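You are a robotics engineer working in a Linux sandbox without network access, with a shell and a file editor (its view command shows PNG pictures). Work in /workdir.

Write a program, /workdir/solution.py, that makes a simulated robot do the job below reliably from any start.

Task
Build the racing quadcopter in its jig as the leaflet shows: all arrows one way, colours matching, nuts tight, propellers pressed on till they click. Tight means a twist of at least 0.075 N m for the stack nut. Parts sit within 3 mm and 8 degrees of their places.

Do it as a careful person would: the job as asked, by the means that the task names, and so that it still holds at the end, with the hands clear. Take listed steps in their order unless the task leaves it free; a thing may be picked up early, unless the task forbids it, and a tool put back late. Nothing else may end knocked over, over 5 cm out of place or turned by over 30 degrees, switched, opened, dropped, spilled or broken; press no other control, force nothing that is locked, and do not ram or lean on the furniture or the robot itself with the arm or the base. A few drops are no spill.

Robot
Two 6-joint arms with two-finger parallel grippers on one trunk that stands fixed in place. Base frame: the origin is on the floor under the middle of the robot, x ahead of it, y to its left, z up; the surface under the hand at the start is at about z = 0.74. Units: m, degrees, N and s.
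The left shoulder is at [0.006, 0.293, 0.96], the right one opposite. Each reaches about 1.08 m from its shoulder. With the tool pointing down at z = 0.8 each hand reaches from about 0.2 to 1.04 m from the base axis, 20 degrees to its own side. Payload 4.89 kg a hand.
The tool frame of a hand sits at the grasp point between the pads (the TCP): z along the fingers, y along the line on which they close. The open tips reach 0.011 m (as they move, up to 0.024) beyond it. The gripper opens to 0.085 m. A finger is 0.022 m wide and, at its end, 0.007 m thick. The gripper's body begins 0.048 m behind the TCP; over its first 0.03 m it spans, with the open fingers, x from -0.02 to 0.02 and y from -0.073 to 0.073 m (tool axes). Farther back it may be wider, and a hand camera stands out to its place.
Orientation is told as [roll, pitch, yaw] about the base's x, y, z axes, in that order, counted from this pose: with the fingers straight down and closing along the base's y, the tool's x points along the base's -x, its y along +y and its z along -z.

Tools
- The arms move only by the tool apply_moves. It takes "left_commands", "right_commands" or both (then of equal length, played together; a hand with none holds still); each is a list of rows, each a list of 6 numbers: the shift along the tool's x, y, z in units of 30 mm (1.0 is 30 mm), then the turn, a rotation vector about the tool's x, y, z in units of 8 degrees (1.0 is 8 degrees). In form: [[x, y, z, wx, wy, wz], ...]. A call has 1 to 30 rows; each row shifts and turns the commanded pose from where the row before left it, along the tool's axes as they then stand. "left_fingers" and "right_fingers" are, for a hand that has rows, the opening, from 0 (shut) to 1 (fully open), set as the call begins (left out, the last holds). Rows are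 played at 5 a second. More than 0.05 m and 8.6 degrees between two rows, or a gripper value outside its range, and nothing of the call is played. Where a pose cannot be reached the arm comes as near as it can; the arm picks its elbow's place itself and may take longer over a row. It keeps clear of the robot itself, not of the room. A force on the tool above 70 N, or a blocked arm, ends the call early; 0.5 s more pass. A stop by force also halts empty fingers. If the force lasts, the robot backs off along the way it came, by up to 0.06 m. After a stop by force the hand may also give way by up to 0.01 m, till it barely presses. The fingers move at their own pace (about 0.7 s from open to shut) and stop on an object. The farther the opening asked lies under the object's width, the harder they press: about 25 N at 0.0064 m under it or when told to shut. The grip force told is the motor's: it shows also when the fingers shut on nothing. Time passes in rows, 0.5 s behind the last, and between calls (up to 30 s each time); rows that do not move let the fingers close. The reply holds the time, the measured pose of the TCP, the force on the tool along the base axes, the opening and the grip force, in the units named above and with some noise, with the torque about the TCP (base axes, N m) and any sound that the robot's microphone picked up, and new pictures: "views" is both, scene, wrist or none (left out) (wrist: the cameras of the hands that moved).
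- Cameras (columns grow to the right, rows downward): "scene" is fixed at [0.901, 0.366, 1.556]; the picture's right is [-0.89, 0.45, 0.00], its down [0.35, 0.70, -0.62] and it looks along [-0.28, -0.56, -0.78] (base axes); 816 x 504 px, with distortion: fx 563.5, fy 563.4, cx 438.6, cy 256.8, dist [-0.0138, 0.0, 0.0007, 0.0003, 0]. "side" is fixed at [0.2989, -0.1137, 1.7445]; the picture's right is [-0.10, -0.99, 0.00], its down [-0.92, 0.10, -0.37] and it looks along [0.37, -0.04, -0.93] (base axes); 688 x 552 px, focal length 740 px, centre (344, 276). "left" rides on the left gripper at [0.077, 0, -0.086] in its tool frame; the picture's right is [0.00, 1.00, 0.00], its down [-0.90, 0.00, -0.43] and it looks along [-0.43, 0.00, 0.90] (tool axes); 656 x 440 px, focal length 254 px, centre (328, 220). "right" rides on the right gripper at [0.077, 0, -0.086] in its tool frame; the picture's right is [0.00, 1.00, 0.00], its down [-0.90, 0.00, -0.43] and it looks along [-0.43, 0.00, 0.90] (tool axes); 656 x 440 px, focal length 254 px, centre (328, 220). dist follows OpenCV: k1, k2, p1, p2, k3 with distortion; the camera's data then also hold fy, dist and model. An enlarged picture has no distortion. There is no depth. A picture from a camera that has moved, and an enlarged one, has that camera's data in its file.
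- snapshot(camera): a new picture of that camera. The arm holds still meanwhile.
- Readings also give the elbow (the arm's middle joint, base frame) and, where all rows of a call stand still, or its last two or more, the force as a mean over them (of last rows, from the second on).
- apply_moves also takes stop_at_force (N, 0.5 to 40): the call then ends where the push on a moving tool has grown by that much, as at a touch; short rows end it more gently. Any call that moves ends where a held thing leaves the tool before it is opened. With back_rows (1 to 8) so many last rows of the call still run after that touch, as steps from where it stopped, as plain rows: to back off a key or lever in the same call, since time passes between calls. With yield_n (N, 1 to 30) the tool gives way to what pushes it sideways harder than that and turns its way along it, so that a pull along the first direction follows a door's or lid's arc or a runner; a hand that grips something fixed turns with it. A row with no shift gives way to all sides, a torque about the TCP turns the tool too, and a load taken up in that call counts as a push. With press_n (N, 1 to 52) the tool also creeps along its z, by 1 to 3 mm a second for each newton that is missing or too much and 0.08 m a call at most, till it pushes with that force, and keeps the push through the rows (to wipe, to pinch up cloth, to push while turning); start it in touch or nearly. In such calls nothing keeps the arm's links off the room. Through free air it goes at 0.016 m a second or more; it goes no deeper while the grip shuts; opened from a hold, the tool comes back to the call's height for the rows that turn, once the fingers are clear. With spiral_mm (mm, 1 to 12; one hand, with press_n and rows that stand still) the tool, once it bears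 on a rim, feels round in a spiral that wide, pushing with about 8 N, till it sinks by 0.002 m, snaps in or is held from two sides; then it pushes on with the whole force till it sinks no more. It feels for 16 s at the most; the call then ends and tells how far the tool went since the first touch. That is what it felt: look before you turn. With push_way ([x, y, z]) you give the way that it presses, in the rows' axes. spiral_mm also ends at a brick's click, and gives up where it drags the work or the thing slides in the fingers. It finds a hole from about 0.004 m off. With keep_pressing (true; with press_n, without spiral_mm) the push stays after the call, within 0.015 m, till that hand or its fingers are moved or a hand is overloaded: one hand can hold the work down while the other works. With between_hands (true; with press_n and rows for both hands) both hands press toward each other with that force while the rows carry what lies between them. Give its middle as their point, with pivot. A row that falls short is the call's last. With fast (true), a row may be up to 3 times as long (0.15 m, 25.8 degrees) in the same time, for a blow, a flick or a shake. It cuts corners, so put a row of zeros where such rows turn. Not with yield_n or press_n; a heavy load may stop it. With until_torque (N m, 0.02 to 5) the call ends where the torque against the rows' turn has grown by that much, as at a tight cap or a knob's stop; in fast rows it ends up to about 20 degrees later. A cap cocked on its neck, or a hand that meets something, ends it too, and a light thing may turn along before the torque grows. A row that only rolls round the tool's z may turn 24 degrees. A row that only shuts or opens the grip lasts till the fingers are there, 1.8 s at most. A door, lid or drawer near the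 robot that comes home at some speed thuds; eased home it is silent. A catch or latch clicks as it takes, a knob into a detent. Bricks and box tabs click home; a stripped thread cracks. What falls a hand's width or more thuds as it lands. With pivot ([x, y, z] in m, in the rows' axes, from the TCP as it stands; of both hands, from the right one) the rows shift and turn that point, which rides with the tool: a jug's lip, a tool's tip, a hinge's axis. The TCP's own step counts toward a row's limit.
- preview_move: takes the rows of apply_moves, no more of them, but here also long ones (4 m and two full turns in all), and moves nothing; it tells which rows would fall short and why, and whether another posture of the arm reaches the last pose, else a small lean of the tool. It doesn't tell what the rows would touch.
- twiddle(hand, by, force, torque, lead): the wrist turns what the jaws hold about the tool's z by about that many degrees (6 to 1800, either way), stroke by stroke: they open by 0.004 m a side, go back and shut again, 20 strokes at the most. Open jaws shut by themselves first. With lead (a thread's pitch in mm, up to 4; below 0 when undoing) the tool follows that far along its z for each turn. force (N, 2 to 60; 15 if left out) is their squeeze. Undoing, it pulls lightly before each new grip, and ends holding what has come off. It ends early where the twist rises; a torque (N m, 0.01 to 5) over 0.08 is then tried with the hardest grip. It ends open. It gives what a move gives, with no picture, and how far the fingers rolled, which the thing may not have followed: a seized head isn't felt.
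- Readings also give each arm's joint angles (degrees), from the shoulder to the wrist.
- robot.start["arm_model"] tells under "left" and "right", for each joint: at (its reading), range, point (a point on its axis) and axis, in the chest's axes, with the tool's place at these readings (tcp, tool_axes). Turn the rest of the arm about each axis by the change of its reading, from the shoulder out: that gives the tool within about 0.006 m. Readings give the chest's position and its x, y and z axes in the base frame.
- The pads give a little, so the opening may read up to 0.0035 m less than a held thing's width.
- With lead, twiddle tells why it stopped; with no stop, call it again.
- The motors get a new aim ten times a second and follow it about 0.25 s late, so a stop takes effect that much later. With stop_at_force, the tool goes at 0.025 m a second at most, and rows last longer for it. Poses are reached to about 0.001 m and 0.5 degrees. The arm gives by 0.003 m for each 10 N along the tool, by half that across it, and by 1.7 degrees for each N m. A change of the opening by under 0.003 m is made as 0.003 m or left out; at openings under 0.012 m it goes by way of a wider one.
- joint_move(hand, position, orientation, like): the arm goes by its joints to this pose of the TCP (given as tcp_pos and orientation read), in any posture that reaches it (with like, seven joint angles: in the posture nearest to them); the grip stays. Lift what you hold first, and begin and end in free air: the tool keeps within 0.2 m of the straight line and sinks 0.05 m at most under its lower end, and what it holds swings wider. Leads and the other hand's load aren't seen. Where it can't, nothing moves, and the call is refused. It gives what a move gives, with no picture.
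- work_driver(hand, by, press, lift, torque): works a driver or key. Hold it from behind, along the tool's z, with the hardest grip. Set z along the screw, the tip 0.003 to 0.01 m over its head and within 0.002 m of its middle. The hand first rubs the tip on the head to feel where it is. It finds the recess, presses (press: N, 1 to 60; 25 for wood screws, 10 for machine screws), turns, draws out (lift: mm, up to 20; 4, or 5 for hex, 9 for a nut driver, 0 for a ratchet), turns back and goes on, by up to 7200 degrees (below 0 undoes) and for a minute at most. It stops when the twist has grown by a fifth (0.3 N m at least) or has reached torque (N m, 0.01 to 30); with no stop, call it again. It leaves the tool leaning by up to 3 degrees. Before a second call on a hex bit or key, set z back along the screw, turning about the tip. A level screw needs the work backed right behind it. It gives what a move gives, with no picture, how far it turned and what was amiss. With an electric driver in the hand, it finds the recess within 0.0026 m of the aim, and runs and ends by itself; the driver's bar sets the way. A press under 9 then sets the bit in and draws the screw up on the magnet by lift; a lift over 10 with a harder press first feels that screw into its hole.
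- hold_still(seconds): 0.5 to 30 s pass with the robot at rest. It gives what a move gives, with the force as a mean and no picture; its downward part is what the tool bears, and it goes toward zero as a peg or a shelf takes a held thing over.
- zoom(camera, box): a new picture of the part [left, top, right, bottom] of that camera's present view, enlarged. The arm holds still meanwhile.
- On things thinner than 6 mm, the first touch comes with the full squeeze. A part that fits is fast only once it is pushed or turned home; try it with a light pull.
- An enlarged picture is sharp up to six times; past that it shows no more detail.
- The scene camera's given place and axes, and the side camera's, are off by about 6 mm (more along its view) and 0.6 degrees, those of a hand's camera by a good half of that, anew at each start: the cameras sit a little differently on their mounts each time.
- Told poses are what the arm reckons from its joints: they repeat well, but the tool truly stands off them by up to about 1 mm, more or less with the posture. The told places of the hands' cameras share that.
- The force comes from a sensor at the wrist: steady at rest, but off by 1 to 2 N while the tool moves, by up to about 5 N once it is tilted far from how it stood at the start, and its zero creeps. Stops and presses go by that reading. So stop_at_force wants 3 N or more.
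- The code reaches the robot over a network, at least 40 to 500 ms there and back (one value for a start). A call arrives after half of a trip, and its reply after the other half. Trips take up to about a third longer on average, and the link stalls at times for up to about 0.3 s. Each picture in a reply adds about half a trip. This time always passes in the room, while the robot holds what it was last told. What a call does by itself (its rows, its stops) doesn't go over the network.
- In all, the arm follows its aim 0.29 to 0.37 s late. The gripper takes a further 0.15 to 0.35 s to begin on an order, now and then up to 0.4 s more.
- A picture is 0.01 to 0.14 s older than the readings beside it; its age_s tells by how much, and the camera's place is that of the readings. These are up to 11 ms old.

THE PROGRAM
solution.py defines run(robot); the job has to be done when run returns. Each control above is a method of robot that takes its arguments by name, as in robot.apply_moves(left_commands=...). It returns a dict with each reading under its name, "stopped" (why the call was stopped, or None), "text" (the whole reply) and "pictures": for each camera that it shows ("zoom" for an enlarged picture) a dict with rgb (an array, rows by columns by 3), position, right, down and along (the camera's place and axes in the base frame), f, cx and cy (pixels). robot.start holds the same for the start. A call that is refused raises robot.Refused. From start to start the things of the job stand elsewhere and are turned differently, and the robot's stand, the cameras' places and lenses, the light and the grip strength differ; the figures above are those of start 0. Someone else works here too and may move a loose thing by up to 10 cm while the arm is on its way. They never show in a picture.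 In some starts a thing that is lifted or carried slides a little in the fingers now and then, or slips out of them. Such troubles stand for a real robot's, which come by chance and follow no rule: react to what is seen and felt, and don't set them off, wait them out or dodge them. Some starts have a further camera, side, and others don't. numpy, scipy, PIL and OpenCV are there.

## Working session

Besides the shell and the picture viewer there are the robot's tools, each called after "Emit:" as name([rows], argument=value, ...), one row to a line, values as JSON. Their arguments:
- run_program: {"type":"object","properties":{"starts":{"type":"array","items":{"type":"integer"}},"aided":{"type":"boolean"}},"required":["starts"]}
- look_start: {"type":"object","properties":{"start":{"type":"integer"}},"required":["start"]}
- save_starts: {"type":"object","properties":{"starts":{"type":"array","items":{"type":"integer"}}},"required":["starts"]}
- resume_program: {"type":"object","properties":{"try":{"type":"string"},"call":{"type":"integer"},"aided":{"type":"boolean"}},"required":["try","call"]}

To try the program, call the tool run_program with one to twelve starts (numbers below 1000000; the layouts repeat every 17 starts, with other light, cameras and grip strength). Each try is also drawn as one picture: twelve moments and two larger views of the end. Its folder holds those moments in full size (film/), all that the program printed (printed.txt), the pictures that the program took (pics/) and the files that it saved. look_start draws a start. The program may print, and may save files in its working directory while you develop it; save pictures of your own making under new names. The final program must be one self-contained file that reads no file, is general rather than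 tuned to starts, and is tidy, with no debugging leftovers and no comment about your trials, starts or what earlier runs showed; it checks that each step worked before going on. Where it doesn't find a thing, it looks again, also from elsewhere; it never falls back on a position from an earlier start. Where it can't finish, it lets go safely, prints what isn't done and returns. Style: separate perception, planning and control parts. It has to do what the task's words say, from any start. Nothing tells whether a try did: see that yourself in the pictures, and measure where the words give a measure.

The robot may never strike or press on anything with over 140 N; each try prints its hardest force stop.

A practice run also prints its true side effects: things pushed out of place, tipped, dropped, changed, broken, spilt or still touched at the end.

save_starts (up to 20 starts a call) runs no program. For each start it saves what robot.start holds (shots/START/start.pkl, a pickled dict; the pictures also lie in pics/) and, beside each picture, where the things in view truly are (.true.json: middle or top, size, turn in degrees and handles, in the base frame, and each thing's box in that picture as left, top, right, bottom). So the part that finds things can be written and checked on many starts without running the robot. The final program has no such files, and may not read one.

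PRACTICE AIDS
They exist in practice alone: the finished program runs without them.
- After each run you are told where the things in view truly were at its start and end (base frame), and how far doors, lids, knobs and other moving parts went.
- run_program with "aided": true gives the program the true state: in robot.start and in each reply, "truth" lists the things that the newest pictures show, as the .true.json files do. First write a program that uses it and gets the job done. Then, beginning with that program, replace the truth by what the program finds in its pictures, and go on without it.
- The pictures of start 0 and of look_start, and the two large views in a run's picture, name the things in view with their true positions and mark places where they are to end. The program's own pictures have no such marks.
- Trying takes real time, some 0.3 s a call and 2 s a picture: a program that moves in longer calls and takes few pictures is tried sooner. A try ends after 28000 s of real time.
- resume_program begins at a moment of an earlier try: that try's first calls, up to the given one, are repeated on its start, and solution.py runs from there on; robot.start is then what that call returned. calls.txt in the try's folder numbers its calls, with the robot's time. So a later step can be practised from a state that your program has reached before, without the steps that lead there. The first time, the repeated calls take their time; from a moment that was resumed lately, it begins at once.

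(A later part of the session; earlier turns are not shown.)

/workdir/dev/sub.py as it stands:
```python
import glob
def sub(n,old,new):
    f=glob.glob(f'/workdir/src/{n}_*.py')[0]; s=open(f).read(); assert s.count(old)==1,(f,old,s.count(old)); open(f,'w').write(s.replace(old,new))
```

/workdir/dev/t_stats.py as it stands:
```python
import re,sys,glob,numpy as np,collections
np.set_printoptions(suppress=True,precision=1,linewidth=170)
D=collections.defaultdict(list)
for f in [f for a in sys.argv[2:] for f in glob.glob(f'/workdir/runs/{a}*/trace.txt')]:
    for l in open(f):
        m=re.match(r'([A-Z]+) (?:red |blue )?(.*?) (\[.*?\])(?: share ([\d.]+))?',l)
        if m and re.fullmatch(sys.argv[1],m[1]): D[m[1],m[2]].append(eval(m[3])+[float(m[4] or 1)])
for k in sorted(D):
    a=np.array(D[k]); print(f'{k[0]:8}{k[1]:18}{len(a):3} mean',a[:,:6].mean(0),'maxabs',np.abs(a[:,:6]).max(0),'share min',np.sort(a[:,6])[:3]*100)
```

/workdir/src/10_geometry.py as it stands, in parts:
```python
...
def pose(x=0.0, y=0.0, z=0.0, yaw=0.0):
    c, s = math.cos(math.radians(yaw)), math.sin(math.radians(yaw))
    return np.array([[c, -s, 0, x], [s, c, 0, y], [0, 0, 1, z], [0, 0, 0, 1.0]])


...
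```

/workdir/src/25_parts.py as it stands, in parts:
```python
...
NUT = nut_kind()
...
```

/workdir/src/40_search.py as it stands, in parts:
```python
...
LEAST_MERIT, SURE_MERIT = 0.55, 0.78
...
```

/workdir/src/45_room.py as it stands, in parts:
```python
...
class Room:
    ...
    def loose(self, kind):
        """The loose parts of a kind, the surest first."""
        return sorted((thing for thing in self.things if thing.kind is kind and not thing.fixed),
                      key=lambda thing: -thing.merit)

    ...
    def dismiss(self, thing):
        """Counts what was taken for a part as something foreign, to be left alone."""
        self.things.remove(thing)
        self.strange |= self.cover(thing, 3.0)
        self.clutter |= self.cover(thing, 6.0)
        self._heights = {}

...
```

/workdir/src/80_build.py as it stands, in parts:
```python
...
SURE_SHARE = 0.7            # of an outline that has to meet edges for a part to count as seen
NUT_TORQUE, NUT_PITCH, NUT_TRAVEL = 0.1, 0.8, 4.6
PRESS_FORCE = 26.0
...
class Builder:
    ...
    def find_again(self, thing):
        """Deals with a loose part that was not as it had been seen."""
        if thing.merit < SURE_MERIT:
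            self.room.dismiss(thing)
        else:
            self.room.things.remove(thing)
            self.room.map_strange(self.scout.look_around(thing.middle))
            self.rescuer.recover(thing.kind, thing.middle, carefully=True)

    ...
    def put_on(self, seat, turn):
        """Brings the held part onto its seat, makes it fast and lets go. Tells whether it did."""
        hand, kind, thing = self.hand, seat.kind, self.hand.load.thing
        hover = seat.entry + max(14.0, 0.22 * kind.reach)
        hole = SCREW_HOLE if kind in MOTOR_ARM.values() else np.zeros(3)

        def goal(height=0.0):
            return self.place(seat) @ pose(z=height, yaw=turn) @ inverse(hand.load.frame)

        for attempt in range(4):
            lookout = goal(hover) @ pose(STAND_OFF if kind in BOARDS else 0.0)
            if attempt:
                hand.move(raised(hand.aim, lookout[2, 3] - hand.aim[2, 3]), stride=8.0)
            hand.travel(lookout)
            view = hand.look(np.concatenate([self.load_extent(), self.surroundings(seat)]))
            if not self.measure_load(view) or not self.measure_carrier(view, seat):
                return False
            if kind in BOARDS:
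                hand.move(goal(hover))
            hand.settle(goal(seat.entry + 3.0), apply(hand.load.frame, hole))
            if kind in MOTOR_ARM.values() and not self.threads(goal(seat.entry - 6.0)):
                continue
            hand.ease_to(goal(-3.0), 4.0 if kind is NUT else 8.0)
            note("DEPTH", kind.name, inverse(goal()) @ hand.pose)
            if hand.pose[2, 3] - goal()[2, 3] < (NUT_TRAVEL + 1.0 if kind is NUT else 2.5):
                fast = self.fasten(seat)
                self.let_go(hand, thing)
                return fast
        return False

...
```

```bash
cd /workdir; grep -n "SCREW_TOP =\|SCREW_TOP,.*=" src/*.py | head -2; for r in runs/02[6-9]* runs/03*; do x=$(grep -h "^DEPTH stack nut" $r/trace.txt 2>/dev/null | awk -F, '{printf "%s",$3}'); t=$(grep -h "^DEPTH \(top plate\|flight\)" $r/trace.txt 2>/dev/null | awk -F, '{printf "%s",$3}'); [ -n "$x" ] && echo "${r#runs/} nut$x | fc,top$t"; done; grep -n -B8 -A12 "^HELD top plate.*-\(4\.0\|3\.9\)" runs/032*/trace.txt | cut -c1-175 | sed 's/^runs.032_//' | head -40
```

```text
src/25_parts.py:7:SCREW_TOP = 52.6
src/25_parts.py:186:    pieces += [circle(x, y, SCREW_TOP, 1.52, count=16) for x, y in SCREWS]
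027_start43 nut 4.27 4.24 3.99 4.42 | fc,top -0.89 -0.9
027_start44 nut 4.47 4.5 4.2 4.07 | fc,top -0.49 -1.09
027_start46 nut 4.47 3.89 4.23 4.35 | fc,top -0.79 -1.17
027_start52 nut 4.17 4.0 4.38 4.36 | fc,top -0.32 -0.93
028_start42 nut 4.7 4.4 4.3 4.31 | fc,top -0.79 -1.1
028_start48 nut 4.42 4.53 4.09 4.48 | fc,top -0.67 -1.1
028_start49 nut 4.16 4.37 4.25 4.6 | fc,top -2.45 -1.12
028_start50 nut 3.96 4.2 4.28 4.27 | fc,top -0.5 -1.08
029_start71 nut 4.52 4.97 4.3 4.44 | fc,top -0.3 -0.8
030_start60 nut 3.69 3.33 3.25 5.38 | fc,top -0.73 -0.97
030_start74 nut 3.69 4.37 4.37 4.32 | fc,top -1.03 -1.54
030_start75 nut 4.02 4.39 4.45 4.2 | fc,top -0.67 -1.21
031_start76 nut 4.96 4.82 4.61 4.73 | fc,top -0.46 -1.12
031_start77 nut 4.8 4.91 4.82 4.38 | fc,top -0.51 -1.01
031_start79 nut 4.48 4.74 4.77 4.48 | fc,top -0.28 -0.93
032_start101 nut 4.53 4.84 5.56 5.01 | fc,top -0.17 -0.6
032_start102 nut 4.69 4.86 5.07 5.13 | fc,top -0.14 -0.39
032_start103 nut 4.85 4.51 4.68 4.82 | fc,top -0.48 -0.85
032_start104 nut 4.59 4.57 3.9 3.99 | fc,top -0.62 -1.24
032_start105 nut 4.9 4.65 5.05 5.04 | fc,top -0.24 3.21 -0.52
032_start106 nut 4.76 4.7 4.91 4.77 | fc,top -0.13 -0.3
032_start107 nut 5.13 4.82 5.12 4.91 | fc,top 0.18 -0.03
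start105/trace.txt-481-TARGET bottom plate [0.37, -0.14, 0.17, 0.06, 0.0, 0.0] share 0.94 sup 151
start105/trace.txt-482-  #370 t=633.0 apply r 2  p=[664.4, -181.3, 850.9] o=[0.0, -0.4, 77.3] F=[0.7, -0.5, 0.6] w=53.6 g=42.3
start105/trace.txt-483-  #371 t=634.3 apply r 2  p=[664.5, -181.4, 840.6] o=[0.0, -0.4, 77.3] F=[0.4, -1.3, 0.5] w=53.6 g=43.0
start105/trace.txt-484-  #372 t=636.9 apply r 8 {'stop_at_force': 8.0} p=[664.5, -181.4, 818.6] o=[0.0, -0.4, 77.3] F=[0.3, -1.1, 1.7] w=53.9 g=42.7 stopped in row 8 
start105/trace.txt-485-DEPTH top plate [-0.15, 0.37, 3.21, -0.08, 0.03, 0.11]
start105/trace.txt-486-  #373 t=638.8 apply r 5  p=[664.3, -181.5, 851.8] o=[0.0, -0.4, 77.3] F=[0.4, -1.4, 0.3] w=53.9 g=42.8
start105/trace.txt-487-  #374 t=640.1 apply r 2  p=[675.8, -132.8, 851.9] o=[-0.2, -0.8, 77.3] F=[0.6, -1.1, 0.6] w=53.9 g=42.8
start105/trace.txt-488-  #375 pic128 right f=509.5
start105/trace.txt:489:HELD top plate [-0.02, 0.01, -4.02, 0.04, 0.01, -0.05] share 1.00 sup 177
start105/trace.txt-490-TARGET bottom plate [-0.25, 0.22, 0.33, -0.02, 0.0, 0.0] share 0.90 sup 132
start105/trace.txt-491-  #376 t=642.7 apply r 2  p=[665.3, -180.9, 855.1] o=[0.2, -0.7, 77.3] F=[0.5, -0.6, 0.3] w=53.9 g=42.8
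start105/trace.txt-492-  #377 t=644.0 apply r 2  p=[665.4, -181.1, 844.7] o=[0.1, -0.7, 77.3] F=[0.8, -1.0, 0.5] w=53.9 g=42.8
start105/trace.txt-493-  #378 t=646.5 apply r 8 {'stop_at_force': 8.0} p=[665.1, -181.1, 818.9] o=[-0.3, -0.4, 77.3] F=[-0.5, -1.7, 8.0] w=53.9 g=42.9
start105/trace.txt-494-DEPTH top plate [0.03, 0.07, -0.52, -0.02, -0.28, 0.15]
start105/trace.txt-495-  #379 t=649.0 apply r 4 {'right_fingers': 0.706} p=[665.1, -181.1, 819.0] o=[-0.4, -0.4, 77.3] F=[0.4, -1.5, 1.0] w=60.3 g=0.1
start105/trace.txt-496-  #380 t=650.7 apply r 4  p=[665.6, -180.8, 871.0] o=[-0.4, -0.4, 77.3] F=[0.4, -1.0, -0.2] w=60.3 g=0.0
start105/trace.txt-497-  #381 pic129 right f=1139.6
start105/trace.txt-498-SEAT top plate [-0.11, -0.32, -0.46, -0.03, -0.09, -0.44] share 0.93 sup 119
start105/trace.txt-499-  #382 t=654.8 apply r 12 {'right_fingers': 1.0} p=[753.2, -33.9, 942.7] o=[0.1, 17.3, 0.2] F=[0.9, -1.3, 0.9] w=85.3 g=0.2
start105/trace.txt-500-  #383 pic130 right f=406.2
start105/trace.txt-501-  #384 t=657.6 apply r 8 {'right_fingers': 1.0} p=[599.1, -182.4, 989.3] o=[-0.1, -22.4, 0.5] F=[-0.3, -0.1, 0.7] w=85.3 g=0.1
```

```bash
cd /workdir; grep -n NUT_TRAVEL src/*.py | cut -c1-150; cat > /tmp/e.py <<'E'
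exec(open('/workdir/dev/sub.py').read())
sub('80','NUT_TRAVEL = 0.1, 0.8, 4.6','NUT_TRAVEL = 0.1, 0.8, 4.9')
sub('80','''            if hand.pose[2, 3] - goal()[2, 3] < (NUT_TRAVEL + 1.0 if kind is NUT else 2.5):''','''            allowed = (NUT_TRAVEL + 1.0 if kind is NUT else 2.5) + 0.25 * attempt
            if hand.pose[2, 3] - goal()[2, 3] < allowed:''')
E
python3 /tmp/e.py; python3 - <<'E'
import glob,re,collections
need={'bottom plate':1,'red motor arm':2,'blue motor arm':2,'speed controller':1,'spacer sleeve':4,'flight controller':1,'top plate':1,'stack nut':4,'red propeller':2,'blue propeller':2}
T=collections.defaultdict(list);F=collections.defaultdict(list)
for f in sorted(glob.glob('runs/02[6-9]*/trace.txt')+glob.glob('runs/03*/trace.txt')):
    for l in open(f):
        m=re.match(r'STOCK (.*?) (\[.*\])',l)
        if m:
            v=eval(m[2]); n=need[m[1]]; T[m[1]].append((v[n-1] if len(v)>=n else 0,f[14:17].strip('/')));
            if len(v)>n: F[m[1]].append((v[n],f[14:17].strip('/')))
for k in T: print(k,'true min',sorted(T[k])[:3],'false max',sorted(F[k])[::-1][:3])
E
```

```text
src/80_build.py:6:NUT_TORQUE, NUT_PITCH, NUT_TRAVEL = 0.1, 0.8, 4.6
src/80_build.py:286:            if hand.pose[2, 3] - goal()[2, 3] < (NUT_TRAVEL + 1.0 if kind is NUT else 2.5):
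bottom plate true min [(0.79, '105'), (0.81, '25'), (0.81, '71')] false max []
red motor arm true min [(0.71, '104'), (0.79, '46'), (0.81, '50')] false max []
blue motor arm true min [(0.8, '27'), (0.8, '50'), (0.81, '44')] false max []
speed controller true min [(0.84, '78'), (0.86, '46'), (0.9, '77')] false max [(0.71, '52'), (0.61, '69'), (0.6, '46')]
spacer sleeve true min [(0.81, '25'), (0.81, '42'), (0.81, '78')] false max [(0.81, '60'), (0.8, '60'), (0.75, '33')]
flight controller true min [(0.92, '29'), (0.92, '33'), (0.93, '103')] false max []
top plate true min [(0.79, '78'), (0.82, '104'), (0.84, '43')] false max []
stack nut true min [(0.79, '25'), (0.8, '71'), (0.83, '42')] false max []
red propeller true min [(0.91, '60'), (0.92, '25'), (0.92, '60')] false max []
blue propeller true min [(0.88, '60'), (0.88, '60'), (0.9, '25')] false max []
```

```bash
cd /workdir; sed -n 1,247p src/45_room.py | grep -v '^\s*$' | sed -n 62,215p
```

```text
    def __init__(self, table):
        self.table = table
        self.things, self.walls, self.lain = [], [], []
        self.tall = np.zeros(self.SHAPE, np.float32)
        self.seen, self.strange, self.clutter = np.zeros((3, *self.SHAPE), bool)
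        self.places = self.CORNER + self.CELL * np.dstack(np.indices(self.SHAPE))
        self._reliefs, self._heights = {}, {}
    def cells(self, points):
        index = np.round((points[..., :2] - self.CORNER) / self.CELL).astype(int)
        index = np.clip(index, 0, np.array(self.SHAPE) - 1)
        return index[..., 0], index[..., 1]
    def under(self, points):
        """Which cells lie under the points."""
        mask = np.zeros(self.SHAPE, bool)
        mask[self.cells(points)] = True
        return mask
    def set_relief(self, side, views):
        """Takes in the walls that a hand's pictures show, and the tall things in the first two."""
        points = tall_points(*views[:2], self.table)
        points = points[large_patches(grown(self.under(points), 6), 5000.0)[self.cells(points)]]
        edges = [edge for view in views for edge in table_edges(view, self.table)]
        walls = [(normal, offset) for normal, offset in edges if offset > 0
                 and np.sum(points[:, :2] @ normal > offset + 20.0) <= 0.02 * len(points)]
        self._reliefs[side] = points, walls
        self.walls = [wall for _, walls in self._reliefs.values() for wall in walls]
        self.map_tall()
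    def map_tall(self):
        """Maps the tall things, but for low points where only the table or a part is seen to be."""
        points = np.concatenate([points for points, _ in self._reliefs.values()])
        unexplained = (self.strange | ~self.seen)[self.cells(points)]
        points = points[unexplained | (points[:, 2] > self.table + 90.0)]
        relief = np.zeros(self.SHAPE, np.float32)
        np.maximum.at(relief, self.cells(points), points[:, 2] - self.table)
        self.tall = cv2.dilate(cv2.morphologyEx(relief, cv2.MORPH_CLOSE, disc(30)), disc(9))
        self._heights = {}
    def mark_clutter(self):
        """Counts all that is no part by now as clutter."""
        self.map_tall()
        self.clutter |= grown(self.strange | ~self.seen | (self.tall > 0), 3)
    def update(self, views):
        """Takes in what lies on the table as these pictures show it."""
        found = [thing for view in views for thing in search(view, PARTS, self.table)
                 if thing.merit > SURE_MERIT or not self.clutter[self.cells(thing.middle)]]
        self.things = [thing for thing in self.things if thing.fixed
                       or not any(view.shows(thing.extent(4.0)).all() for view in views)]
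        for thing in sorted(found, key=lambda thing: -thing.merit):
            if not any(old.covers(thing.middle) or thing.covers(old.middle) for old in self.things):
                self.things.append(thing)
                self.lain.append(thing.middle)
        self.map_strange(views)
    def map_strange(self, views):
        """Marks where the pictures show neither the bare table nor a known thing."""
        points = np.dstack([self.places, np.full(self.SHAPE, self.table)])
        shown, explained = np.zeros((2, *self.SHAPE), bool)
        for view in views:
            pixels = view.project(points)
            inside = ((pixels > 0) & (pixels < PICTURE_SIZE - 1)).all(-1)
            inside[inside] = view.shows(points[inside])
            columns, rows = np.round(pixels[inside]).astype(int).T
            known = bare_table(view) | silhouettes(view, self.things, 4.0)
            explained[inside] |= known[rows, columns]
            shown |= inside
        self.strange[shown] = large_patches(shown & ~explained, 50.0)[shown]
        self.seen |= shown
        self._heights = {}
    def loose(self, kind):
        """The loose parts of a kind, the surest first."""
        return sorted((thing for thing in self.things if thing.kind is kind and not thing.fixed),
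                      key=lambda thing: -thing.merit)
    def cover(self, thing, margin):
        """Which cells lie under a thing that lies anyhow, or within margin of that."""
        return grown(self.under(apply(thing.frame, thing.kind.surface.points)), margin)
    def dismiss(self, thing):
        """Counts what was taken for a part as something foreign, to be left alone."""
        self.things.remove(thing)
        self.strange |= self.cover(thing, 3.0)
        self.clutter |= self.cover(thing, 6.0)
        self._heights = {}
    def explain(self, thing):
        """Clears the strange patches that a part accounts for."""
        self.strange &= self.clutter | ~self.cover(thing, 24.0)
        self._heights = {}
    def odd_places(self, near):
        """The middles of the strange patches that were not there at first, the nearest first.
        Those beside clutter come later, as they may be that clutter seen from elsewhere."""
        new = np.uint8(self.strange & ~self.clutter)
        _, _, sizes, middles = cv2.connectedComponentsWithStats(new)
        places = self.CORNER + self.CELL * middles[1:][sizes[1:, cv2.CC_STAT_AREA] > 5, ::-1]
        doubt = 200.0 * grown(self.clutter, 9)
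        return sorted((place for place in places if self.wall_gap(place[None]) > 0.0),
                      key=lambda place: math.dist(place, near[:2]) + doubt[self.cells(place)])
    def blinds(self, without=None):
        """The boxes of the fixed things, which hide what lies behind them."""
        return [blind for thing in self.things if thing.fixed and thing is not without
                for blind in blinds_of(thing.kind, thing.frame)]
    def among_things(self):
        """Which cells lie between places where things were seen, and so are surely on the table."""
        mask = np.zeros(self.SHAPE, np.uint8)
        rows, columns = self.cells(np.array(self.lain))
        hull = cv2.convexHull(np.int32(np.stack([columns, rows], 1)))
        return cv2.fillConvexPoly(mask, hull, 1) > 0
    def together_with(self, things):
        """The room as it would be with these things in it as well."""
        room = copy.copy(self)
        room.things = self.things + things
        return room
    def without_loose(self):
        """The room less the loose parts, which a finger may at need push aside."""
        room = copy.copy(self)
        room.things = [thing for thing in self.things if thing.fixed]
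        room.strange = shrunk(self.strange & self.clutter, 3)
        room.tall, room._heights = cv2.erode(self.tall, disc(9)), {}
        return room
    def heights(self, margin):
        if margin not in self._heights:
            heights = np.maximum(self.tall, self.strange * np.float32(self.STRANGE_HEIGHT))
            self._heights[margin] = cv2.dilate(heights, disc(margin))
        return self._heights[margin]
    def headroom(self, points, margin, without=None, enough=np.inf):
        """How far the points stay above everything that is within margin to their sides."""
        over_map = points[:, 2] - self.table - self.heights(margin)[self.cells(points)]
        least = over_map.min(initial=enough)
        low = points[points[:, 2] < self.table + 90.0 + least]
        for thing in self.things:
            if thing is not without:
                local = (low - thing.frame[:3, 3]) @ thing.frame[:3, :3]
                near = (np.abs(local[:, :2]) < thing.kind.bounds[:2] + margin).all(1)
                local = local[near & (local[:, 2] < thing.kind.bounds[2] + least)]
                for solid in thing.kind.solids if len(local) else ():
                    over = local[beside(solid, local) < margin, 2]
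                    least = min(least, over.min(initial=np.inf) - solid.top)
        return float(least)
    def clearance(self, points):
        """How far each of the points lies outside all that stands on the table."""
        heights = self.heights(0.0)[self.cells(points)]
        return np.min([np.where(heights > 0.0, points[:, 2] - self.table - heights, np.inf),
                       *(outside(thing.kind.solids, apply(inverse(thing.frame), points))
                         for thing in self.things)], axis=0)
    def overhang(self, points):
        """How far the points reach in under the things; below zero they all lie in the open."""
        least = np.inf
        for thing in self.things:
            local = apply(inverse(thing.frame), points)
            for solid in thing.kind.solids:
                least = beside(solid, local[local[:, 2] < solid.foot - 0.5]).min(initial=least)
        return -least
    def wall_gap(self, points):
        return min((offset - (points[:, :2] @ normal).max() for normal, offset in self.walls),
                   default=np.inf)
```

```bash
cd /workdir; cat > /tmp/e.py <<'E'
exec(open('/workdir/dev/sub.py').read())
sub('80','''        if thing.merit < SURE_MERIT:
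            self.room.dismiss(thing)
        else:''','''        needed = sum(seat.kind is thing.kind for seat in self.seats[len(self.fitted):])
        if thing.merit < SURE_MERIT or len(self.room.loose(thing.kind)) > needed:
            self.room.dismiss(thing)
        else:''')
E
python3 /tmp/e.py
python3 dev/build.py dev/trace.py dev/x_cases.py
```

```text
built 2754 lines
```

Emit:
run_program(starts=[100,108,109,110,111,112,113,114,115,116,117,118])

```text
start 100: the program ran to its end; ended at 1503 s after 609 calls; force stops 0; side effects: none; picture: runs/033_start100/film.png
truly, at the start (base frame, m): bottom plate middle [0.859, -0.057, 0.766], turned -117.0 degrees; motor arm middle [0.755, -0.029, 0.755], turned 86.0 degrees; spacer sleeve middle [0.521, -0.125, 0.746], turned 28.0 degrees; motor arm middle [0.693, 0.072, 0.755], turned -85.0 degrees; spacer sleeve middle [0.471, -0.143, 0.746], turned 174.0 degrees; motor arm middle [0.877, 0.083, 0.755], turned 163.0 degrees; spacer sleeve middle [0.639, 0.085, 0.746], turned 139.0 degrees; motor arm middle [0.474, 0.089, 0.755], turned 116.0 degrees; spacer sleeve middle [0.456, -0.09, 0.746], turned -3.0 degrees; speed controller middle [0.772, -0.477, 0.744], turned 126.0 degrees; flight controller middle [0.804, -0.325, 0.746], turned -106.0 degrees; top plate middle [0.612, -0.39, 0.747], turned 90.0 degrees; push-on propeller middle [0.696, -0.377, 0.746], turned -172.0 degrees; stack nut middle [0.426, -0.232, 0.746], turned -109.0 degrees; push-on propeller middle [0.463, -0.523, 0.746], turned -17.0 degrees; stack nut middle [0.785, -0.146, 0.746], turned -147.0 degrees
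truly, at the end (base frame, m): bottom plate middle [0.664, -0.184, 0.788], turned -103.0 degrees; motor arm middle [0.699, -0.235, 0.78], turned -58.0 degrees; spacer sleeve middle [0.68, -0.206, 0.784], turned 16.0 degrees; motor arm middle [0.718, -0.148, 0.78], turned 32.0 degrees; spacer sleeve middle [0.641, -0.197, 0.784], turned 162.0 degrees; motor arm middle [0.63, -0.128, 0.78], turned 123.0 degrees; spacer sleeve middle [0.689, -0.167, 0.784], turned 111.0 degrees; motor arm middle [0.612, -0.216, 0.78], turned -148.0 degrees; spacer sleeve middle [0.65, -0.158, 0.784], turned -15.0 degrees; speed controller middle [0.665, -0.182, 0.774], turned -102.0 degrees; flight controller middle [0.665, -0.182, 0.796], turned -102.0 degrees; top plate middle [0.665, -0.182, 0.799], turned -102.0 degrees; push-on propeller middle [0.723, -0.275, 0.795], turned 122.0 degrees; stack nut middle [0.68, -0.206, 0.814], turned -102.0 degrees; push-on propeller middle [0.758, -0.123, 0.795], turned 32.0 degrees; stack nut middle [0.689, -0.167, 0.814], turned -142.0 degrees

start 108: the program ran to its end; ended at 1619 s after 671 calls; force stops 0; side effects: none; picture: runs/033_start108/film.png
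truly, at the start (base frame, m): bottom plate middle [0.822, -0.196, 0.766], turned -97.0 degrees; motor arm middle [0.497, 0.218, 0.755], turned 51.0 degrees; spacer sleeve middle [0.604, 0.116, 0.746], turned 170.0 degrees; motor arm middle [0.718, 0.101, 0.755], turned 78.0 degrees; spacer sleeve middle [0.957, 0.043, 0.746], turned 178.0 degrees; motor arm middle [0.896, 0.174, 0.755], turned -44.0 degrees; spacer sleeve middle [0.545, -0.032, 0.746], turned 163.0 degrees; motor arm middle [0.79, 0.138, 0.755], turned 81.0 degrees; spacer sleeve middle [0.555, 0.07, 0.746], turned -35.0 degrees; speed controller middle [0.684, -0.388, 0.744], turned 157.0 degrees; flight controller middle [0.638, -0.038, 0.746], turned -116.0 degrees; top plate middle [0.512, -0.566, 0.747], turned 14.0 degrees; push-on propeller middle [0.547, -0.324, 0.746], turned 172.0 degrees; stack nut middle [0.483, -0.111, 0.746], turned -53.0 degrees; push-on propeller middle [0.465, -0.447, 0.746], turned -110.0 degrees; stack nut middle [0.49, -0.066, 0.746], turned -125.0 degrees
truly, at the end (base frame, m): bottom plate middle [0.664, -0.183, 0.788], turned -103.0 degrees; motor arm middle [0.698, -0.235, 0.78], turned -58.0 degrees; spacer sleeve middle [0.65, -0.157, 0.784], turned 143.0 degrees; motor arm middle [0.611, -0.215, 0.78], turned -148.0 degrees; spacer sleeve middle [0.689, -0.166, 0.784], turned 165.0 degrees; motor arm middle [0.63, -0.128, 0.78], turned 123.0 degrees; spacer sleeve middle [0.68, -0.205, 0.784], turned 149.0 degrees; motor arm middle [0.718, -0.147, 0.78], turned 32.0 degrees; spacer sleeve middle [0.641, -0.196, 0.784], turned -62.0 degrees; speed controller middle [0.665, -0.181, 0.774], turned -103.0 degrees; flight controller middle [0.665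, -0.181, 0.796], turned -103.0 degrees; top plate middle [0.665, -0.181, 0.799], turned -103.0 degrees; push-on propeller middle [0.723, -0.275, 0.795], turned 122.0 degrees; stack nut middle [0.65, -0.157, 0.814], turned -62.0 degrees; push-on propeller middle [0.571, -0.24, 0.795], turned -148.0 degrees; stack nut middle [0.641, -0.196, 0.814], turned -136.0 degrees

start 109: the program ran to its end; ended at 1696 s after 614 calls; force stops 0; side effects: none; picture: runs/033_start109/film.png
truly, at the start (base frame, m): bottom plate middle [0.878, -0.094, 0.766], turned -99.0 degrees; motor arm middle [0.6, 0.07, 0.755], turned 83.0 degrees; spacer sleeve middle [0.489, -0.202, 0.746], turned -167.0 degrees; motor arm middle [0.792, 0.035, 0.755], turned 75.0 degrees; spacer sleeve middle [0.548, -0.173, 0.746], turned -29.0 degrees; motor arm middle [0.701, 0.159, 0.755], turned -7.0 degrees; spacer sleeve middle [0.51, -0.093, 0.746], turned 59.0 degrees; motor arm middle [0.966, 0.027, 0.755], turned 173.0 degrees; spacer sleeve middle [0.846, -0.272, 0.746], turned -8.0 degrees; speed controller middle [0.746, -0.078, 0.744], turned 164.0 degrees; flight controller middle [0.815, -0.375, 0.746], turned -138.0 degrees; top plate middle [0.806, -0.467, 0.747], turned -179.0 degrees; push-on propeller middle [0.545, -0.634, 0.746], turned 37.0 degrees; stack nut middle [0.722, -0.377, 0.746], turned 146.0 degrees; push-on propeller middle [0.528, -0.415, 0.746], turned 72.0 degrees; stack nut middle [0.622, -0.125, 0.746], turned 48.0 degrees
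truly, at the end (base frame, m): bottom plate middle [0.714, -0.233, 0.788], turned -103.0 degrees; motor arm middle [0.749, -0.284, 0.78], turned -58.0 degrees; spacer sleeve middle [0.7, -0.207, 0.784], turned -163.0 degrees; motor arm middle [0.661, -0.265, 0.78], turned -148.0 degrees; spacer sleeve middle [0.691, -0.245, 0.784], turned -42.0 degrees; motor arm middle [0.68, -0.177, 0.78], turned 122.0 degrees; spacer sleeve middle [0.739, -0.216, 0.784], turned 46.0 degrees; motor arm middle [0.769, -0.197, 0.78], turned 32.0 degrees; spacer sleeve middle [0.73, -0.254, 0.784], turned -6.0 degrees; speed controller middle [0.715, -0.23, 0.774], turned -103.0 degrees; flight controller middle [0.715, -0.231, 0.796], turned -103.0 degrees; top plate middle [0.715, -0.231, 0.799], turned -103.0 degrees; push-on propeller middle [0.655, -0.138, 0.795], turned 122.0 degrees; stack nut middle [0.7, -0.207, 0.814], turned 169.0 degrees; push-on propeller middle [0.622, -0.29, 0.795], turned 33.0 degrees; stack nut middle [0.73, -0.255, 0.814], turned 52.0 degrees

start 110: the program ran to its end; ended at 76 s after 41 calls; force stops 0; side effects: none; picture: runs/033_start110/film.png
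truly, at the start (base frame, m): bottom plate middle [0.82, -0.171, 0.766], turned -93.0 degrees; motor arm middle [0.492, -0.098, 0.755], turned 155.0 degrees; spacer sleeve middle [0.643, -0.035, 0.746], turned -51.0 degrees; motor arm middle [0.677, 0.178, 0.755], turned -30.0 degrees; spacer sleeve middle [0.69, 0.082, 0.746], turned -5.0 degrees; motor arm middle [0.901, 0.158, 0.755], turned -43.0 degrees; spacer sleeve middle [0.754, 0.053, 0.746], turned -145.0 degrees; motor arm middle [0.929, 0.015, 0.755], turned 6.0 degrees; spacer sleeve middle [0.629, -0.002, 0.746], turned -177.0 degrees; speed controller middle [0.745, -0.039, 0.744], turned 98.0 degrees; flight controller middle [0.777, -0.317, 0.746], turned 103.0 degrees; top plate middle [0.718, -0.397, 0.747], turned -88.0 degrees; push-on propeller middle [0.479, -0.304, 0.746], turned -69.0 degrees; stack nut middle [0.599, -0.055, 0.746], turned 61.0 degrees; push-on propeller middle [0.474, -0.398, 0.746], turned -54.0 degrees; stack nut middle [0.803, -0.526, 0.746], turned 178.0 degrees
truly, at the end (base frame, m): bottom plate middle [0.82, -0.171, 0.766], turned -93.0 degrees; motor arm middle [0.492, -0.098, 0.755], turned 155.0 degrees; spacer sleeve middle [0.643, -0.035, 0.746], turned -51.0 degrees; motor arm middle [0.677, 0.178, 0.755], turned -30.0 degrees; spacer sleeve middle [0.69, 0.082, 0.746], turned -5.0 degrees; motor arm middle [0.901, 0.158, 0.755], turned -43.0 degrees; spacer sleeve middle [0.754, 0.053, 0.746], turned -145.0 degrees; motor arm middle [0.929, 0.015, 0.755], turned 6.0 degrees; spacer sleeve middle [0.629, -0.002, 0.746], turned -177.0 degrees; speed controller middle [0.745, -0.039, 0.744], turned 98.0 degrees; flight controller middle [0.777, -0.317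, 0.746], turned 103.0 degrees; top plate middle [0.718, -0.397, 0.747], turned -88.0 degrees; push-on propeller middle [0.479, -0.304, 0.746], turned -69.0 degrees; stack nut middle [0.599, -0.055, 0.746], turned 61.0 degrees; push-on propeller middle [0.474, -0.398, 0.746], turned -54.0 degrees; stack nut middle [0.803, -0.526, 0.746], turned 178.0 degrees
Stopped by Trouble('the jig was not found'). Not fitted: bottom plate, red motor arm, blue motor arm, red motor arm, blue motor arm, speed controller, spacer sleeve, spacer sleeve, spacer sleeve, spacer sleeve, flight controller, top plate, stack nut, stack nut, stack nut, stack nut, red propeller, blue propeller, red propeller, blue propeller.

start 111: the program ran to its end; ended at 1523 s after 601 calls; force stops 0; side effects: none; picture: runs/033_start111/film.png
truly, at the start (base frame, m): bottom plate middle [0.818, -0.223, 0.766], turned -92.0 degrees; motor arm middle [0.565, 0.004, 0.755], turned -79.0 degrees; spacer sleeve middle [0.509, -0.249, 0.746], turned 32.0 degrees; motor arm middle [0.68, 0.047, 0.755], turned 177.0 degrees; spacer sleeve middle [0.798, 0.042, 0.746], turned -54.0 degrees; motor arm middle [0.874, 0.043, 0.755], turned -58.0 degrees; spacer sleeve middle [0.786, -0.113, 0.746], turned -14.0 degrees; motor arm middle [0.676, -0.1, 0.755], turned 111.0 degrees; spacer sleeve middle [0.632, 0.095, 0.746], turned 145.0 degrees; speed controller middle [0.944, -0.07, 0.744], turned -89.0 degrees; flight controller middle [0.678, -0.441, 0.746], turned 109.0 degrees; top plate middle [0.773, -0.483, 0.747], turned 17.0 degrees; push-on propeller middle [0.506, -0.614, 0.746], turned -43.0 degrees; stack nut middle [0.48, -0.363, 0.746], turned 85.0 degrees; push-on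 propeller middle [0.479, -0.469, 0.746], turned -22.0 degrees; stack nut middle [0.634, -0.512, 0.746], turned -35.0 degrees
truly, at the end (base frame, m): bottom plate middle [0.664, -0.283, 0.788], turned -102.0 degrees; motor arm middle [0.698, -0.335, 0.78], turned -59.0 degrees; spacer sleeve middle [0.679, -0.304, 0.784], turned 20.0 degrees; motor arm middle [0.718, -0.247, 0.78], turned 32.0 degrees; spacer sleeve middle [0.649, -0.258, 0.784], turned -81.0 degrees; motor arm middle [0.63, -0.227, 0.78], turned 122.0 degrees; spacer sleeve middle [0.64, -0.296, 0.784], turned -27.0 degrees; motor arm middle [0.611, -0.315, 0.78], turned -148.0 degrees; spacer sleeve middle [0.688, -0.266, 0.784], turned 118.0 degrees; speed controller middle [0.664, -0.281, 0.774], turned -102.0 degrees; flight controller middle [0.664, -0.281, 0.796], turned -102.0 degrees; top plate middle [0.665, -0.281, 0.799], turned -102.0 degrees; push-on propeller middle [0.723, -0.375, 0.795], turned -59.0 degrees; stack nut middle [0.68, -0.305, 0.814], turned 96.0 degrees; push-on propeller middle [0.572, -0.339, 0.795], turned 32.0 degrees; stack nut middle [0.641, -0.296, 0.814], turned -5.0 degrees

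start 112: the program ran to its end; ended at 855 s after 351 calls; force stops 0; side effects: none; picture: runs/033_start112/film.png
truly, at the start (base frame, m): bottom plate middle [0.89, -0.124, 0.766], turned -91.0 degrees; motor arm middle [0.645, 0.001, 0.755], turned -85.0 degrees; spacer sleeve middle [0.589, -0.203, 0.746], turned -154.0 degrees; motor arm middle [0.771, -0.002, 0.755], turned 128.0 degrees; spacer sleeve middle [0.747, -0.348, 0.746], turned -150.0 degrees; motor arm middle [0.887, 0.025, 0.755], turned 73.0 degrees; spacer sleeve middle [0.969, -0.049, 0.746], turned 1.0 degrees; motor arm middle [0.854, 0.151, 0.755], turned 179.0 degrees; spacer sleeve middle [0.694, 0.091, 0.746], turned -54.0 degrees; speed controller middle [0.615, -0.351, 0.744], turned 163.0 degrees; flight controller middle [0.847, -0.31, 0.746], turned -117.0 degrees; top plate middle [0.833, -0.599, 0.747], turned 115.0 degrees; push-on propeller middle [0.423, -0.38, 0.746], turned -154.0 degrees; stack nut middle [0.853, -0.48, 0.746], turned -45.0 degrees; push-on propeller middle [0.449, -0.521, 0.746], turned 38.0 degrees; stack nut middle [0.753, -0.44, 0.746], turned 73.0 degrees
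truly, at the end (base frame, m): bottom plate middle [0.929, -0.089, 0.766], turned -95.0 degrees; motor arm middle [0.645, 0.001, 0.755], turned -85.0 degrees; spacer sleeve middle [0.589, -0.203, 0.746], turned -154.0 degrees; motor arm middle [0.771, -0.002, 0.755], turned 128.0 degrees; spacer sleeve middle [0.747, -0.348, 0.746], turned -150.0 degrees; motor arm middle [0.887, 0.025, 0.755], turned 73.0 degrees; spacer sleeve middle [0.969, -0.049, 0.746], turned 1.0 degrees; motor arm middle [0.854, 0.151, 0.755], turned 179.0 degrees; spacer sleeve middle [0.694, 0.091, 0.746], turned -54.0 degrees; speed controller middle [0.615, -0.351, 0.744], turned 163.0 degrees; flight controller middle [0.847, -0.31, 0.746], turned -117.0 degrees; top plate middle [0.833, -0.599, 0.747], turned 115.0 degrees; push-on propeller middle [0.423, -0.38, 0.746], turned -154.0 degrees; stack nut middle [0.853, -0.48, 0.746], turned -45.0 degrees; push-on propeller middle [0.449, -0.521, 0.746], turned 38.0 degrees; stack nut middle [0.753, -0.44, 0.746], turned 73.0 degrees
Stopped by Trouble('a bottom plate could not be fitted'). Not fitted: bottom plate, red motor arm, blue motor arm, red motor arm, blue motor arm, speed controller, spacer sleeve, spacer sleeve, spacer sleeve, spacer sleeve, flight controller, top plate, stack nut, stack nut, stack nut, stack nut, red propeller, blue propeller, red propeller, blue propeller.

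start 113: the program ran to its end; ended at 1672 s after 620 calls; force stops 0; side effects: none; picture: runs/033_start113/film.png
truly, at the start (base frame, m): bottom plate middle [0.897, -0.18, 0.766], turned -96.0 degrees; motor arm middle [0.582, 0.019, 0.755], turned 54.0 degrees; spacer sleeve middle [0.669, 0.05, 0.746], turned -114.0 degrees; motor arm middle [0.781, 0.013, 0.755], turned 174.0 degrees; spacer sleeve middle [0.746, -0.091, 0.746], turned 87.0 degrees; motor arm middle [0.931, -0.007, 0.755], turned 176.0 degrees; spacer sleeve middle [0.767, -0.412, 0.746], turned 178.0 degrees; motor arm middle [0.953, 0.107, 0.755], turned 171.0 degrees; spacer sleeve middle [0.628, -0.153, 0.746], turned -67.0 degrees; speed controller middle [0.848, -0.319, 0.744], turned -101.0 degrees; flight controller middle [0.854, -0.425, 0.746], turned -106.0 degrees; top plate middle [0.882, -0.631, 0.747], turned -168.0 degrees; push-on propeller middle [0.551, -0.304, 0.746], turned 98.0 degrees; stack nut middle [0.576, -0.521, 0.746], turned 122.0 degrees; push-on propeller middle [0.456, -0.378, 0.746], turned 105.0 degrees; stack nut middle [0.588, -0.575, 0.746], turned -35.0 degrees
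truly, at the end (base frame, m): bottom plate middle [0.714, -0.284, 0.788], turned -103.0 degrees; motor arm middle [0.748, -0.335, 0.78], turned -58.0 degrees; spacer sleeve middle [0.738, -0.266, 0.784], turned -142.0 degrees; motor arm middle [0.66, -0.315, 0.78], turned -148.0 degrees; spacer sleeve middle [0.699, -0.257, 0.784], turned 75.0 degrees; motor arm middle [0.68, -0.228, 0.78], turned 122.0 degrees; spacer sleeve middle [0.729, -0.305, 0.784], turned 133.0 degrees; motor arm middle [0.767, -0.247, 0.78], turned 32.0 degrees; spacer sleeve middle [0.69, -0.296, 0.784], turned -81.0 degrees; speed controller middle [0.714, -0.281, 0.774], turned -103.0 degrees; flight controller middle [0.714, -0.281, 0.796], turned -103.0 degrees; top plate middle [0.714, -0.281, 0.799], turned -102.0 degrees; push-on propeller middle [0.773, -0.374, 0.795], turned 122.0 degrees; stack nut middle [0.69, -0.296, 0.814], turned 150.0 degrees; push-on propeller middle [0.621, -0.34, 0.795], turned 32.0 degrees; stack nut middle [0.738, -0.266, 0.814], turned -2.0 degrees

start 114: the program ran to its end; ended at 1613 s after 636 calls; force stops 0; side effects: none; picture: runs/033_start114/film.png
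truly, at the start (base frame, m): bottom plate middle [0.907, -0.101, 0.766], turned -111.0 degrees; motor arm middle [0.8, 0.094, 0.755], turned -119.0 degrees; spacer sleeve middle [0.704, 0.011, 0.746], turned 5.0 degrees; motor arm middle [0.462, -0.015, 0.755], turned -143.0 degrees; spacer sleeve middle [0.603, -0.323, 0.746], turned -37.0 degrees; motor arm middle [0.983, 0.057, 0.755], turned 135.0 degrees; spacer sleeve middle [0.895, 0.189, 0.746], turned 68.0 degrees; motor arm middle [0.586, 0.234, 0.755], turned -45.0 degrees; spacer sleeve middle [0.548, -0.098, 0.746], turned 64.0 degrees; speed controller middle [0.788, -0.037, 0.744], turned 149.0 degrees; flight controller middle [0.713, -0.352, 0.746], turned -56.0 degrees; top plate middle [0.809, -0.511, 0.747], turned -172.0 degrees; push-on propeller middle [0.427, -0.373, 0.746], turned -8.0 degrees; stack nut middle [0.521, -0.214, 0.746], turned -122.0 degrees; push-on propeller middle [0.517, -0.368, 0.746], turned -163.0 degrees; stack nut middle [0.673, -0.542, 0.746], turned -48.0 degrees
truly, at the end (base frame, m): bottom plate middle [0.714, -0.184, 0.788], turned -103.0 degrees; motor arm middle [0.748, -0.236, 0.78], turned -58.0 degrees; spacer sleeve middle [0.699, -0.158, 0.784], turned -7.0 degrees; motor arm middle [0.66, -0.215, 0.78], turned -147.0 degrees; spacer sleeve middle [0.729, -0.205, 0.784], turned -19.0 degrees; motor arm middle [0.68, -0.128, 0.78], turned 122.0 degrees; spacer sleeve middle [0.737, -0.166, 0.784], turned 56.0 degrees; motor arm middle [0.767, -0.148, 0.78], turned 32.0 degrees; spacer sleeve middle [0.69, -0.197, 0.784], turned 52.0 degrees; speed controller middle [0.714, -0.181, 0.774], turned -102.0 degrees; flight controller middle [0.714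, -0.182, 0.796], turned -103.0 degrees; top plate middle [0.714, -0.181, 0.799], turned -103.0 degrees; push-on propeller middle [0.772, -0.275, 0.795], turned -58.0 degrees; stack nut middle [0.729, -0.205, 0.814], turned -112.0 degrees; push-on propeller middle [0.621, -0.241, 0.795], turned -148.0 degrees; stack nut middle [0.738, -0.166, 0.814], turned -11.0 degrees

start 115: the program ran to its end; ended at 1754 s after 712 calls; force stops 0; side effects: none; picture: runs/033_start115/film.png
truly, at the start (base frame, m): bottom plate middle [0.849, -0.108, 0.766], turned -98.0 degrees; motor arm middle [0.702, 0.132, 0.755], turned 73.0 degrees; spacer sleeve middle [0.615, 0.2, 0.746], turned 47.0 degrees; motor arm middle [0.476, -0.078, 0.755], turned -53.0 degrees; spacer sleeve middle [0.696, -0.036, 0.746], turned -107.0 degrees; motor arm middle [0.833, 0.07, 0.755], turned 101.0 degrees; spacer sleeve middle [0.619, 0.031, 0.746], turned 35.0 degrees; motor arm middle [0.482, 0.072, 0.755], turned -32.0 degrees; spacer sleeve middle [0.773, -0.036, 0.746], turned -154.0 degrees; speed controller middle [0.825, -0.222, 0.744], turned -89.0 degrees; flight controller middle [0.771, -0.387, 0.746], turned -80.0 degrees; top plate middle [0.377, -0.35, 0.747], turned -40.0 degrees; push-on propeller middle [0.455, -0.241, 0.746], turned 176.0 degrees; stack nut middle [0.777, -0.497, 0.746], turned 72.0 degrees; push-on propeller middle [0.584, -0.332, 0.746], turned 90.0 degrees; stack nut middle [0.489, -0.402, 0.746], turned 7.0 degrees
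truly, at the end (base frame, m): bottom plate middle [0.664, -0.183, 0.788], turned -102.0 degrees; motor arm middle [0.698, -0.234, 0.78], turned -58.0 degrees; spacer sleeve middle [0.688, -0.166, 0.784], turned 19.0 degrees; motor arm middle [0.611, -0.215, 0.78], turned -147.0 degrees; spacer sleeve middle [0.679, -0.204, 0.784], turned -119.0 degrees; motor arm middle [0.63, -0.128, 0.78], turned 122.0 degrees; spacer sleeve middle [0.649, -0.157, 0.784], turned 23.0 degrees; motor arm middle [0.718, -0.147, 0.78], turned 32.0 degrees; spacer sleeve middle [0.64, -0.196, 0.784], turned -167.0 degrees; speed controller middle [0.664, -0.181, 0.774], turned -102.0 degrees; flight controller middle [0.664, -0.181, 0.796], turned -102.0 degrees; top plate middle [0.664, -0.181, 0.799], turned -102.0 degrees; push-on propeller middle [0.723, -0.274, 0.795], turned 122.0 degrees; stack nut middle [0.688, -0.166, 0.814], turned 114.0 degrees; push-on propeller middle [0.571, -0.24, 0.795], turned 33.0 degrees; stack nut middle [0.649, -0.157, 0.814], turned 48.0 degrees

start 116: the program ran to its end; ended at 1589 s after 610 calls; force stops 0; side effects: none; picture: runs/033_start116/film.png
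truly, at the start (base frame, m): bottom plate middle [0.836, -0.092, 0.766], turned -100.0 degrees; motor arm middle [0.577, 0.167, 0.755], turned 8.0 degrees; spacer sleeve middle [0.895, 0.045, 0.746], turned -40.0 degrees; motor arm middle [0.687, 0.056, 0.755], turned 64.0 degrees; spacer sleeve middle [0.547, -0.137, 0.746], turned -14.0 degrees; motor arm middle [0.714, -0.045, 0.755], turned -5.0 degrees; spacer sleeve middle [0.847, 0.012, 0.746], turned 102.0 degrees; motor arm middle [0.816, 0.097, 0.755], turned 119.0 degrees; spacer sleeve middle [0.612, -0.315, 0.746], turned -146.0 degrees; speed controller middle [0.792, -0.222, 0.744], turned 87.0 degrees; flight controller middle [0.773, -0.328, 0.746], turned -112.0 degrees; top plate middle [0.77, -0.427, 0.747], turned -108.0 degrees; push-on propeller middle [0.439, -0.238, 0.746], turned 79.0 degrees; stack nut middle [0.516, -0.083, 0.746], turned -100.0 degrees; push-on propeller middle [0.604, -0.358, 0.746], turned -100.0 degrees; stack nut middle [0.698, -0.546, 0.746], turned -118.0 degrees
truly, at the end (base frame, m): bottom plate middle [0.664, -0.183, 0.788], turned -103.0 degrees; motor arm middle [0.631, -0.128, 0.78], turned 122.0 degrees; spacer sleeve middle [0.688, -0.166, 0.784], turned -53.0 degrees; motor arm middle [0.611, -0.215, 0.78], turned -148.0 degrees; spacer sleeve middle [0.68, -0.204, 0.784], turned 4.0 degrees; motor arm middle [0.699, -0.235, 0.78], turned -57.0 degrees; spacer sleeve middle [0.649, -0.157, 0.784], turned 90.0 degrees; motor arm middle [0.718, -0.147, 0.78], turned 32.0 degrees; spacer sleeve middle [0.641, -0.196, 0.784], turned -128.0 degrees; speed controller middle [0.664, -0.181, 0.774], turned -102.0 degrees; flight controller middle [0.664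, -0.181, 0.796], turned -102.0 degrees; top plate middle [0.664, -0.181, 0.799], turned -102.0 degrees; push-on propeller middle [0.724, -0.274, 0.795], turned 122.0 degrees; stack nut middle [0.68, -0.205, 0.814], turned -102.0 degrees; push-on propeller middle [0.572, -0.24, 0.795], turned -148.0 degrees; stack nut middle [0.689, -0.166, 0.814], turned -82.0 degrees

start 117: the program ran to its end; ended at 1667 s after 632 calls; force stops 0; side effects: none; picture: runs/033_start117/film.png
truly, at the start (base frame, m): bottom plate middle [0.859, -0.057, 0.766], turned -117.0 degrees; motor arm middle [0.755, -0.03, 0.755], turned 86.0 degrees; spacer sleeve middle [0.521, -0.126, 0.746], turned 28.0 degrees; motor arm middle [0.693, 0.072, 0.755], turned -85.0 degrees; spacer sleeve middle [0.471, -0.143, 0.746], turned 174.0 degrees; motor arm middle [0.877, 0.082, 0.755], turned 163.0 degrees; spacer sleeve middle [0.639, 0.084, 0.746], turned 139.0 degrees; motor arm middle [0.474, 0.089, 0.755], turned 116.0 degrees; spacer sleeve middle [0.456, -0.09, 0.746], turned -3.0 degrees; speed controller middle [0.772, -0.477, 0.744], turned 126.0 degrees; flight controller middle [0.804, -0.326, 0.746], turned -106.0 degrees; top plate middle [0.612, -0.39, 0.747], turned 90.0 degrees; push-on propeller middle [0.696, -0.377, 0.746], turned -172.0 degrees; stack nut middle [0.426, -0.232, 0.746], turned -109.0 degrees; push-on propeller middle [0.463, -0.523, 0.746], turned -17.0 degrees; stack nut middle [0.785, -0.146, 0.746], turned -147.0 degrees
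truly, at the end (base frame, m): bottom plate middle [0.664, -0.184, 0.788], turned -102.0 degrees; motor arm middle [0.698, -0.235, 0.78], turned -59.0 degrees; spacer sleeve middle [0.679, -0.204, 0.784], turned 16.0 degrees; motor arm middle [0.717, -0.148, 0.78], turned 32.0 degrees; spacer sleeve middle [0.64, -0.196, 0.784], turned 158.0 degrees; motor arm middle [0.631, -0.128, 0.78], turned 122.0 degrees; spacer sleeve middle [0.687, -0.166, 0.784], turned 126.0 degrees; motor arm middle [0.611, -0.215, 0.78], turned -147.0 degrees; spacer sleeve middle [0.648, -0.157, 0.784], turned -16.0 degrees; speed controller middle [0.664, -0.181, 0.774], turned -102.0 degrees; flight controller middle [0.664, -0.181, 0.796], turned -102.0 degrees; top plate middle [0.664, -0.181, 0.799], turned -102.0 degrees; push-on propeller middle [0.606, -0.088, 0.795], turned -58.0 degrees; stack nut middle [0.679, -0.205, 0.814], turned -99.0 degrees; push-on propeller middle [0.757, -0.123, 0.795], turned 31.0 degrees; stack nut middle [0.688, -0.166, 0.814], turned -143.0 degrees

start 118: the program ran to its end; ended at 1733 s after 652 calls; force stops 0; side effects: none; picture: runs/033_start118/film.png
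truly, at the start (base frame, m): bottom plate middle [0.6, -0.006, 0.766], turned 1.0 degrees; motor arm middle [0.632, 0.199, 0.755], turned -170.0 degrees; spacer sleeve middle [0.509, 0.011, 0.746], turned 56.0 degrees; motor arm middle [0.652, 0.096, 0.755], turned -56.0 degrees; spacer sleeve middle [0.514, -0.134, 0.746], turned 132.0 degrees; motor arm middle [0.968, 0.115, 0.755], turned 29.0 degrees; spacer sleeve middle [0.788, -0.165, 0.746], turned 175.0 degrees; motor arm middle [0.774, 0.172, 0.755], turned 105.0 degrees; spacer sleeve middle [0.826, 0.137, 0.746], turned 8.0 degrees; speed controller middle [0.857, -0.517, 0.744], turned 115.0 degrees; flight controller middle [0.79, -0.294, 0.746], turned -101.0 degrees; top plate middle [0.695, -0.489, 0.747], turned -81.0 degrees; push-on propeller middle [0.588, -0.498, 0.746], turned 134.0 degrees; stack nut middle [0.746, -0.405, 0.746], turned 69.0 degrees; push-on propeller middle [0.409, -0.291, 0.746], turned 38.0 degrees; stack nut middle [0.656, -0.347, 0.746], turned 176.0 degrees
truly, at the end (base frame, m): bottom plate middle [0.664, -0.184, 0.788], turned -103.0 degrees; motor arm middle [0.698, -0.235, 0.78], turned -59.0 degrees; spacer sleeve middle [0.649, -0.157, 0.784], turned 44.0 degrees; motor arm middle [0.611, -0.215, 0.78], turned -147.0 degrees; spacer sleeve middle [0.641, -0.196, 0.784], turned 118.0 degrees; motor arm middle [0.63, -0.128, 0.78], turned 122.0 degrees; spacer sleeve middle [0.679, -0.205, 0.784], turned -137.0 degrees; motor arm middle [0.718, -0.147, 0.78], turned 33.0 degrees; spacer sleeve middle [0.688, -0.166, 0.784], turned -5.0 degrees; speed controller middle [0.664, -0.181, 0.774], turned -103.0 degrees; flight controller middle [0.664, -0.181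, 0.796], turned -103.0 degrees; top plate middle [0.664, -0.181, 0.799], turned -103.0 degrees; push-on propeller middle [0.605, -0.089, 0.795], turned 122.0 degrees; stack nut middle [0.641, -0.196, 0.814], turned 91.0 degrees; push-on propeller middle [0.572, -0.24, 0.795], turned 33.0 degrees; stack nut middle [0.68, -0.205, 0.814], turned -160.0 degrees
```

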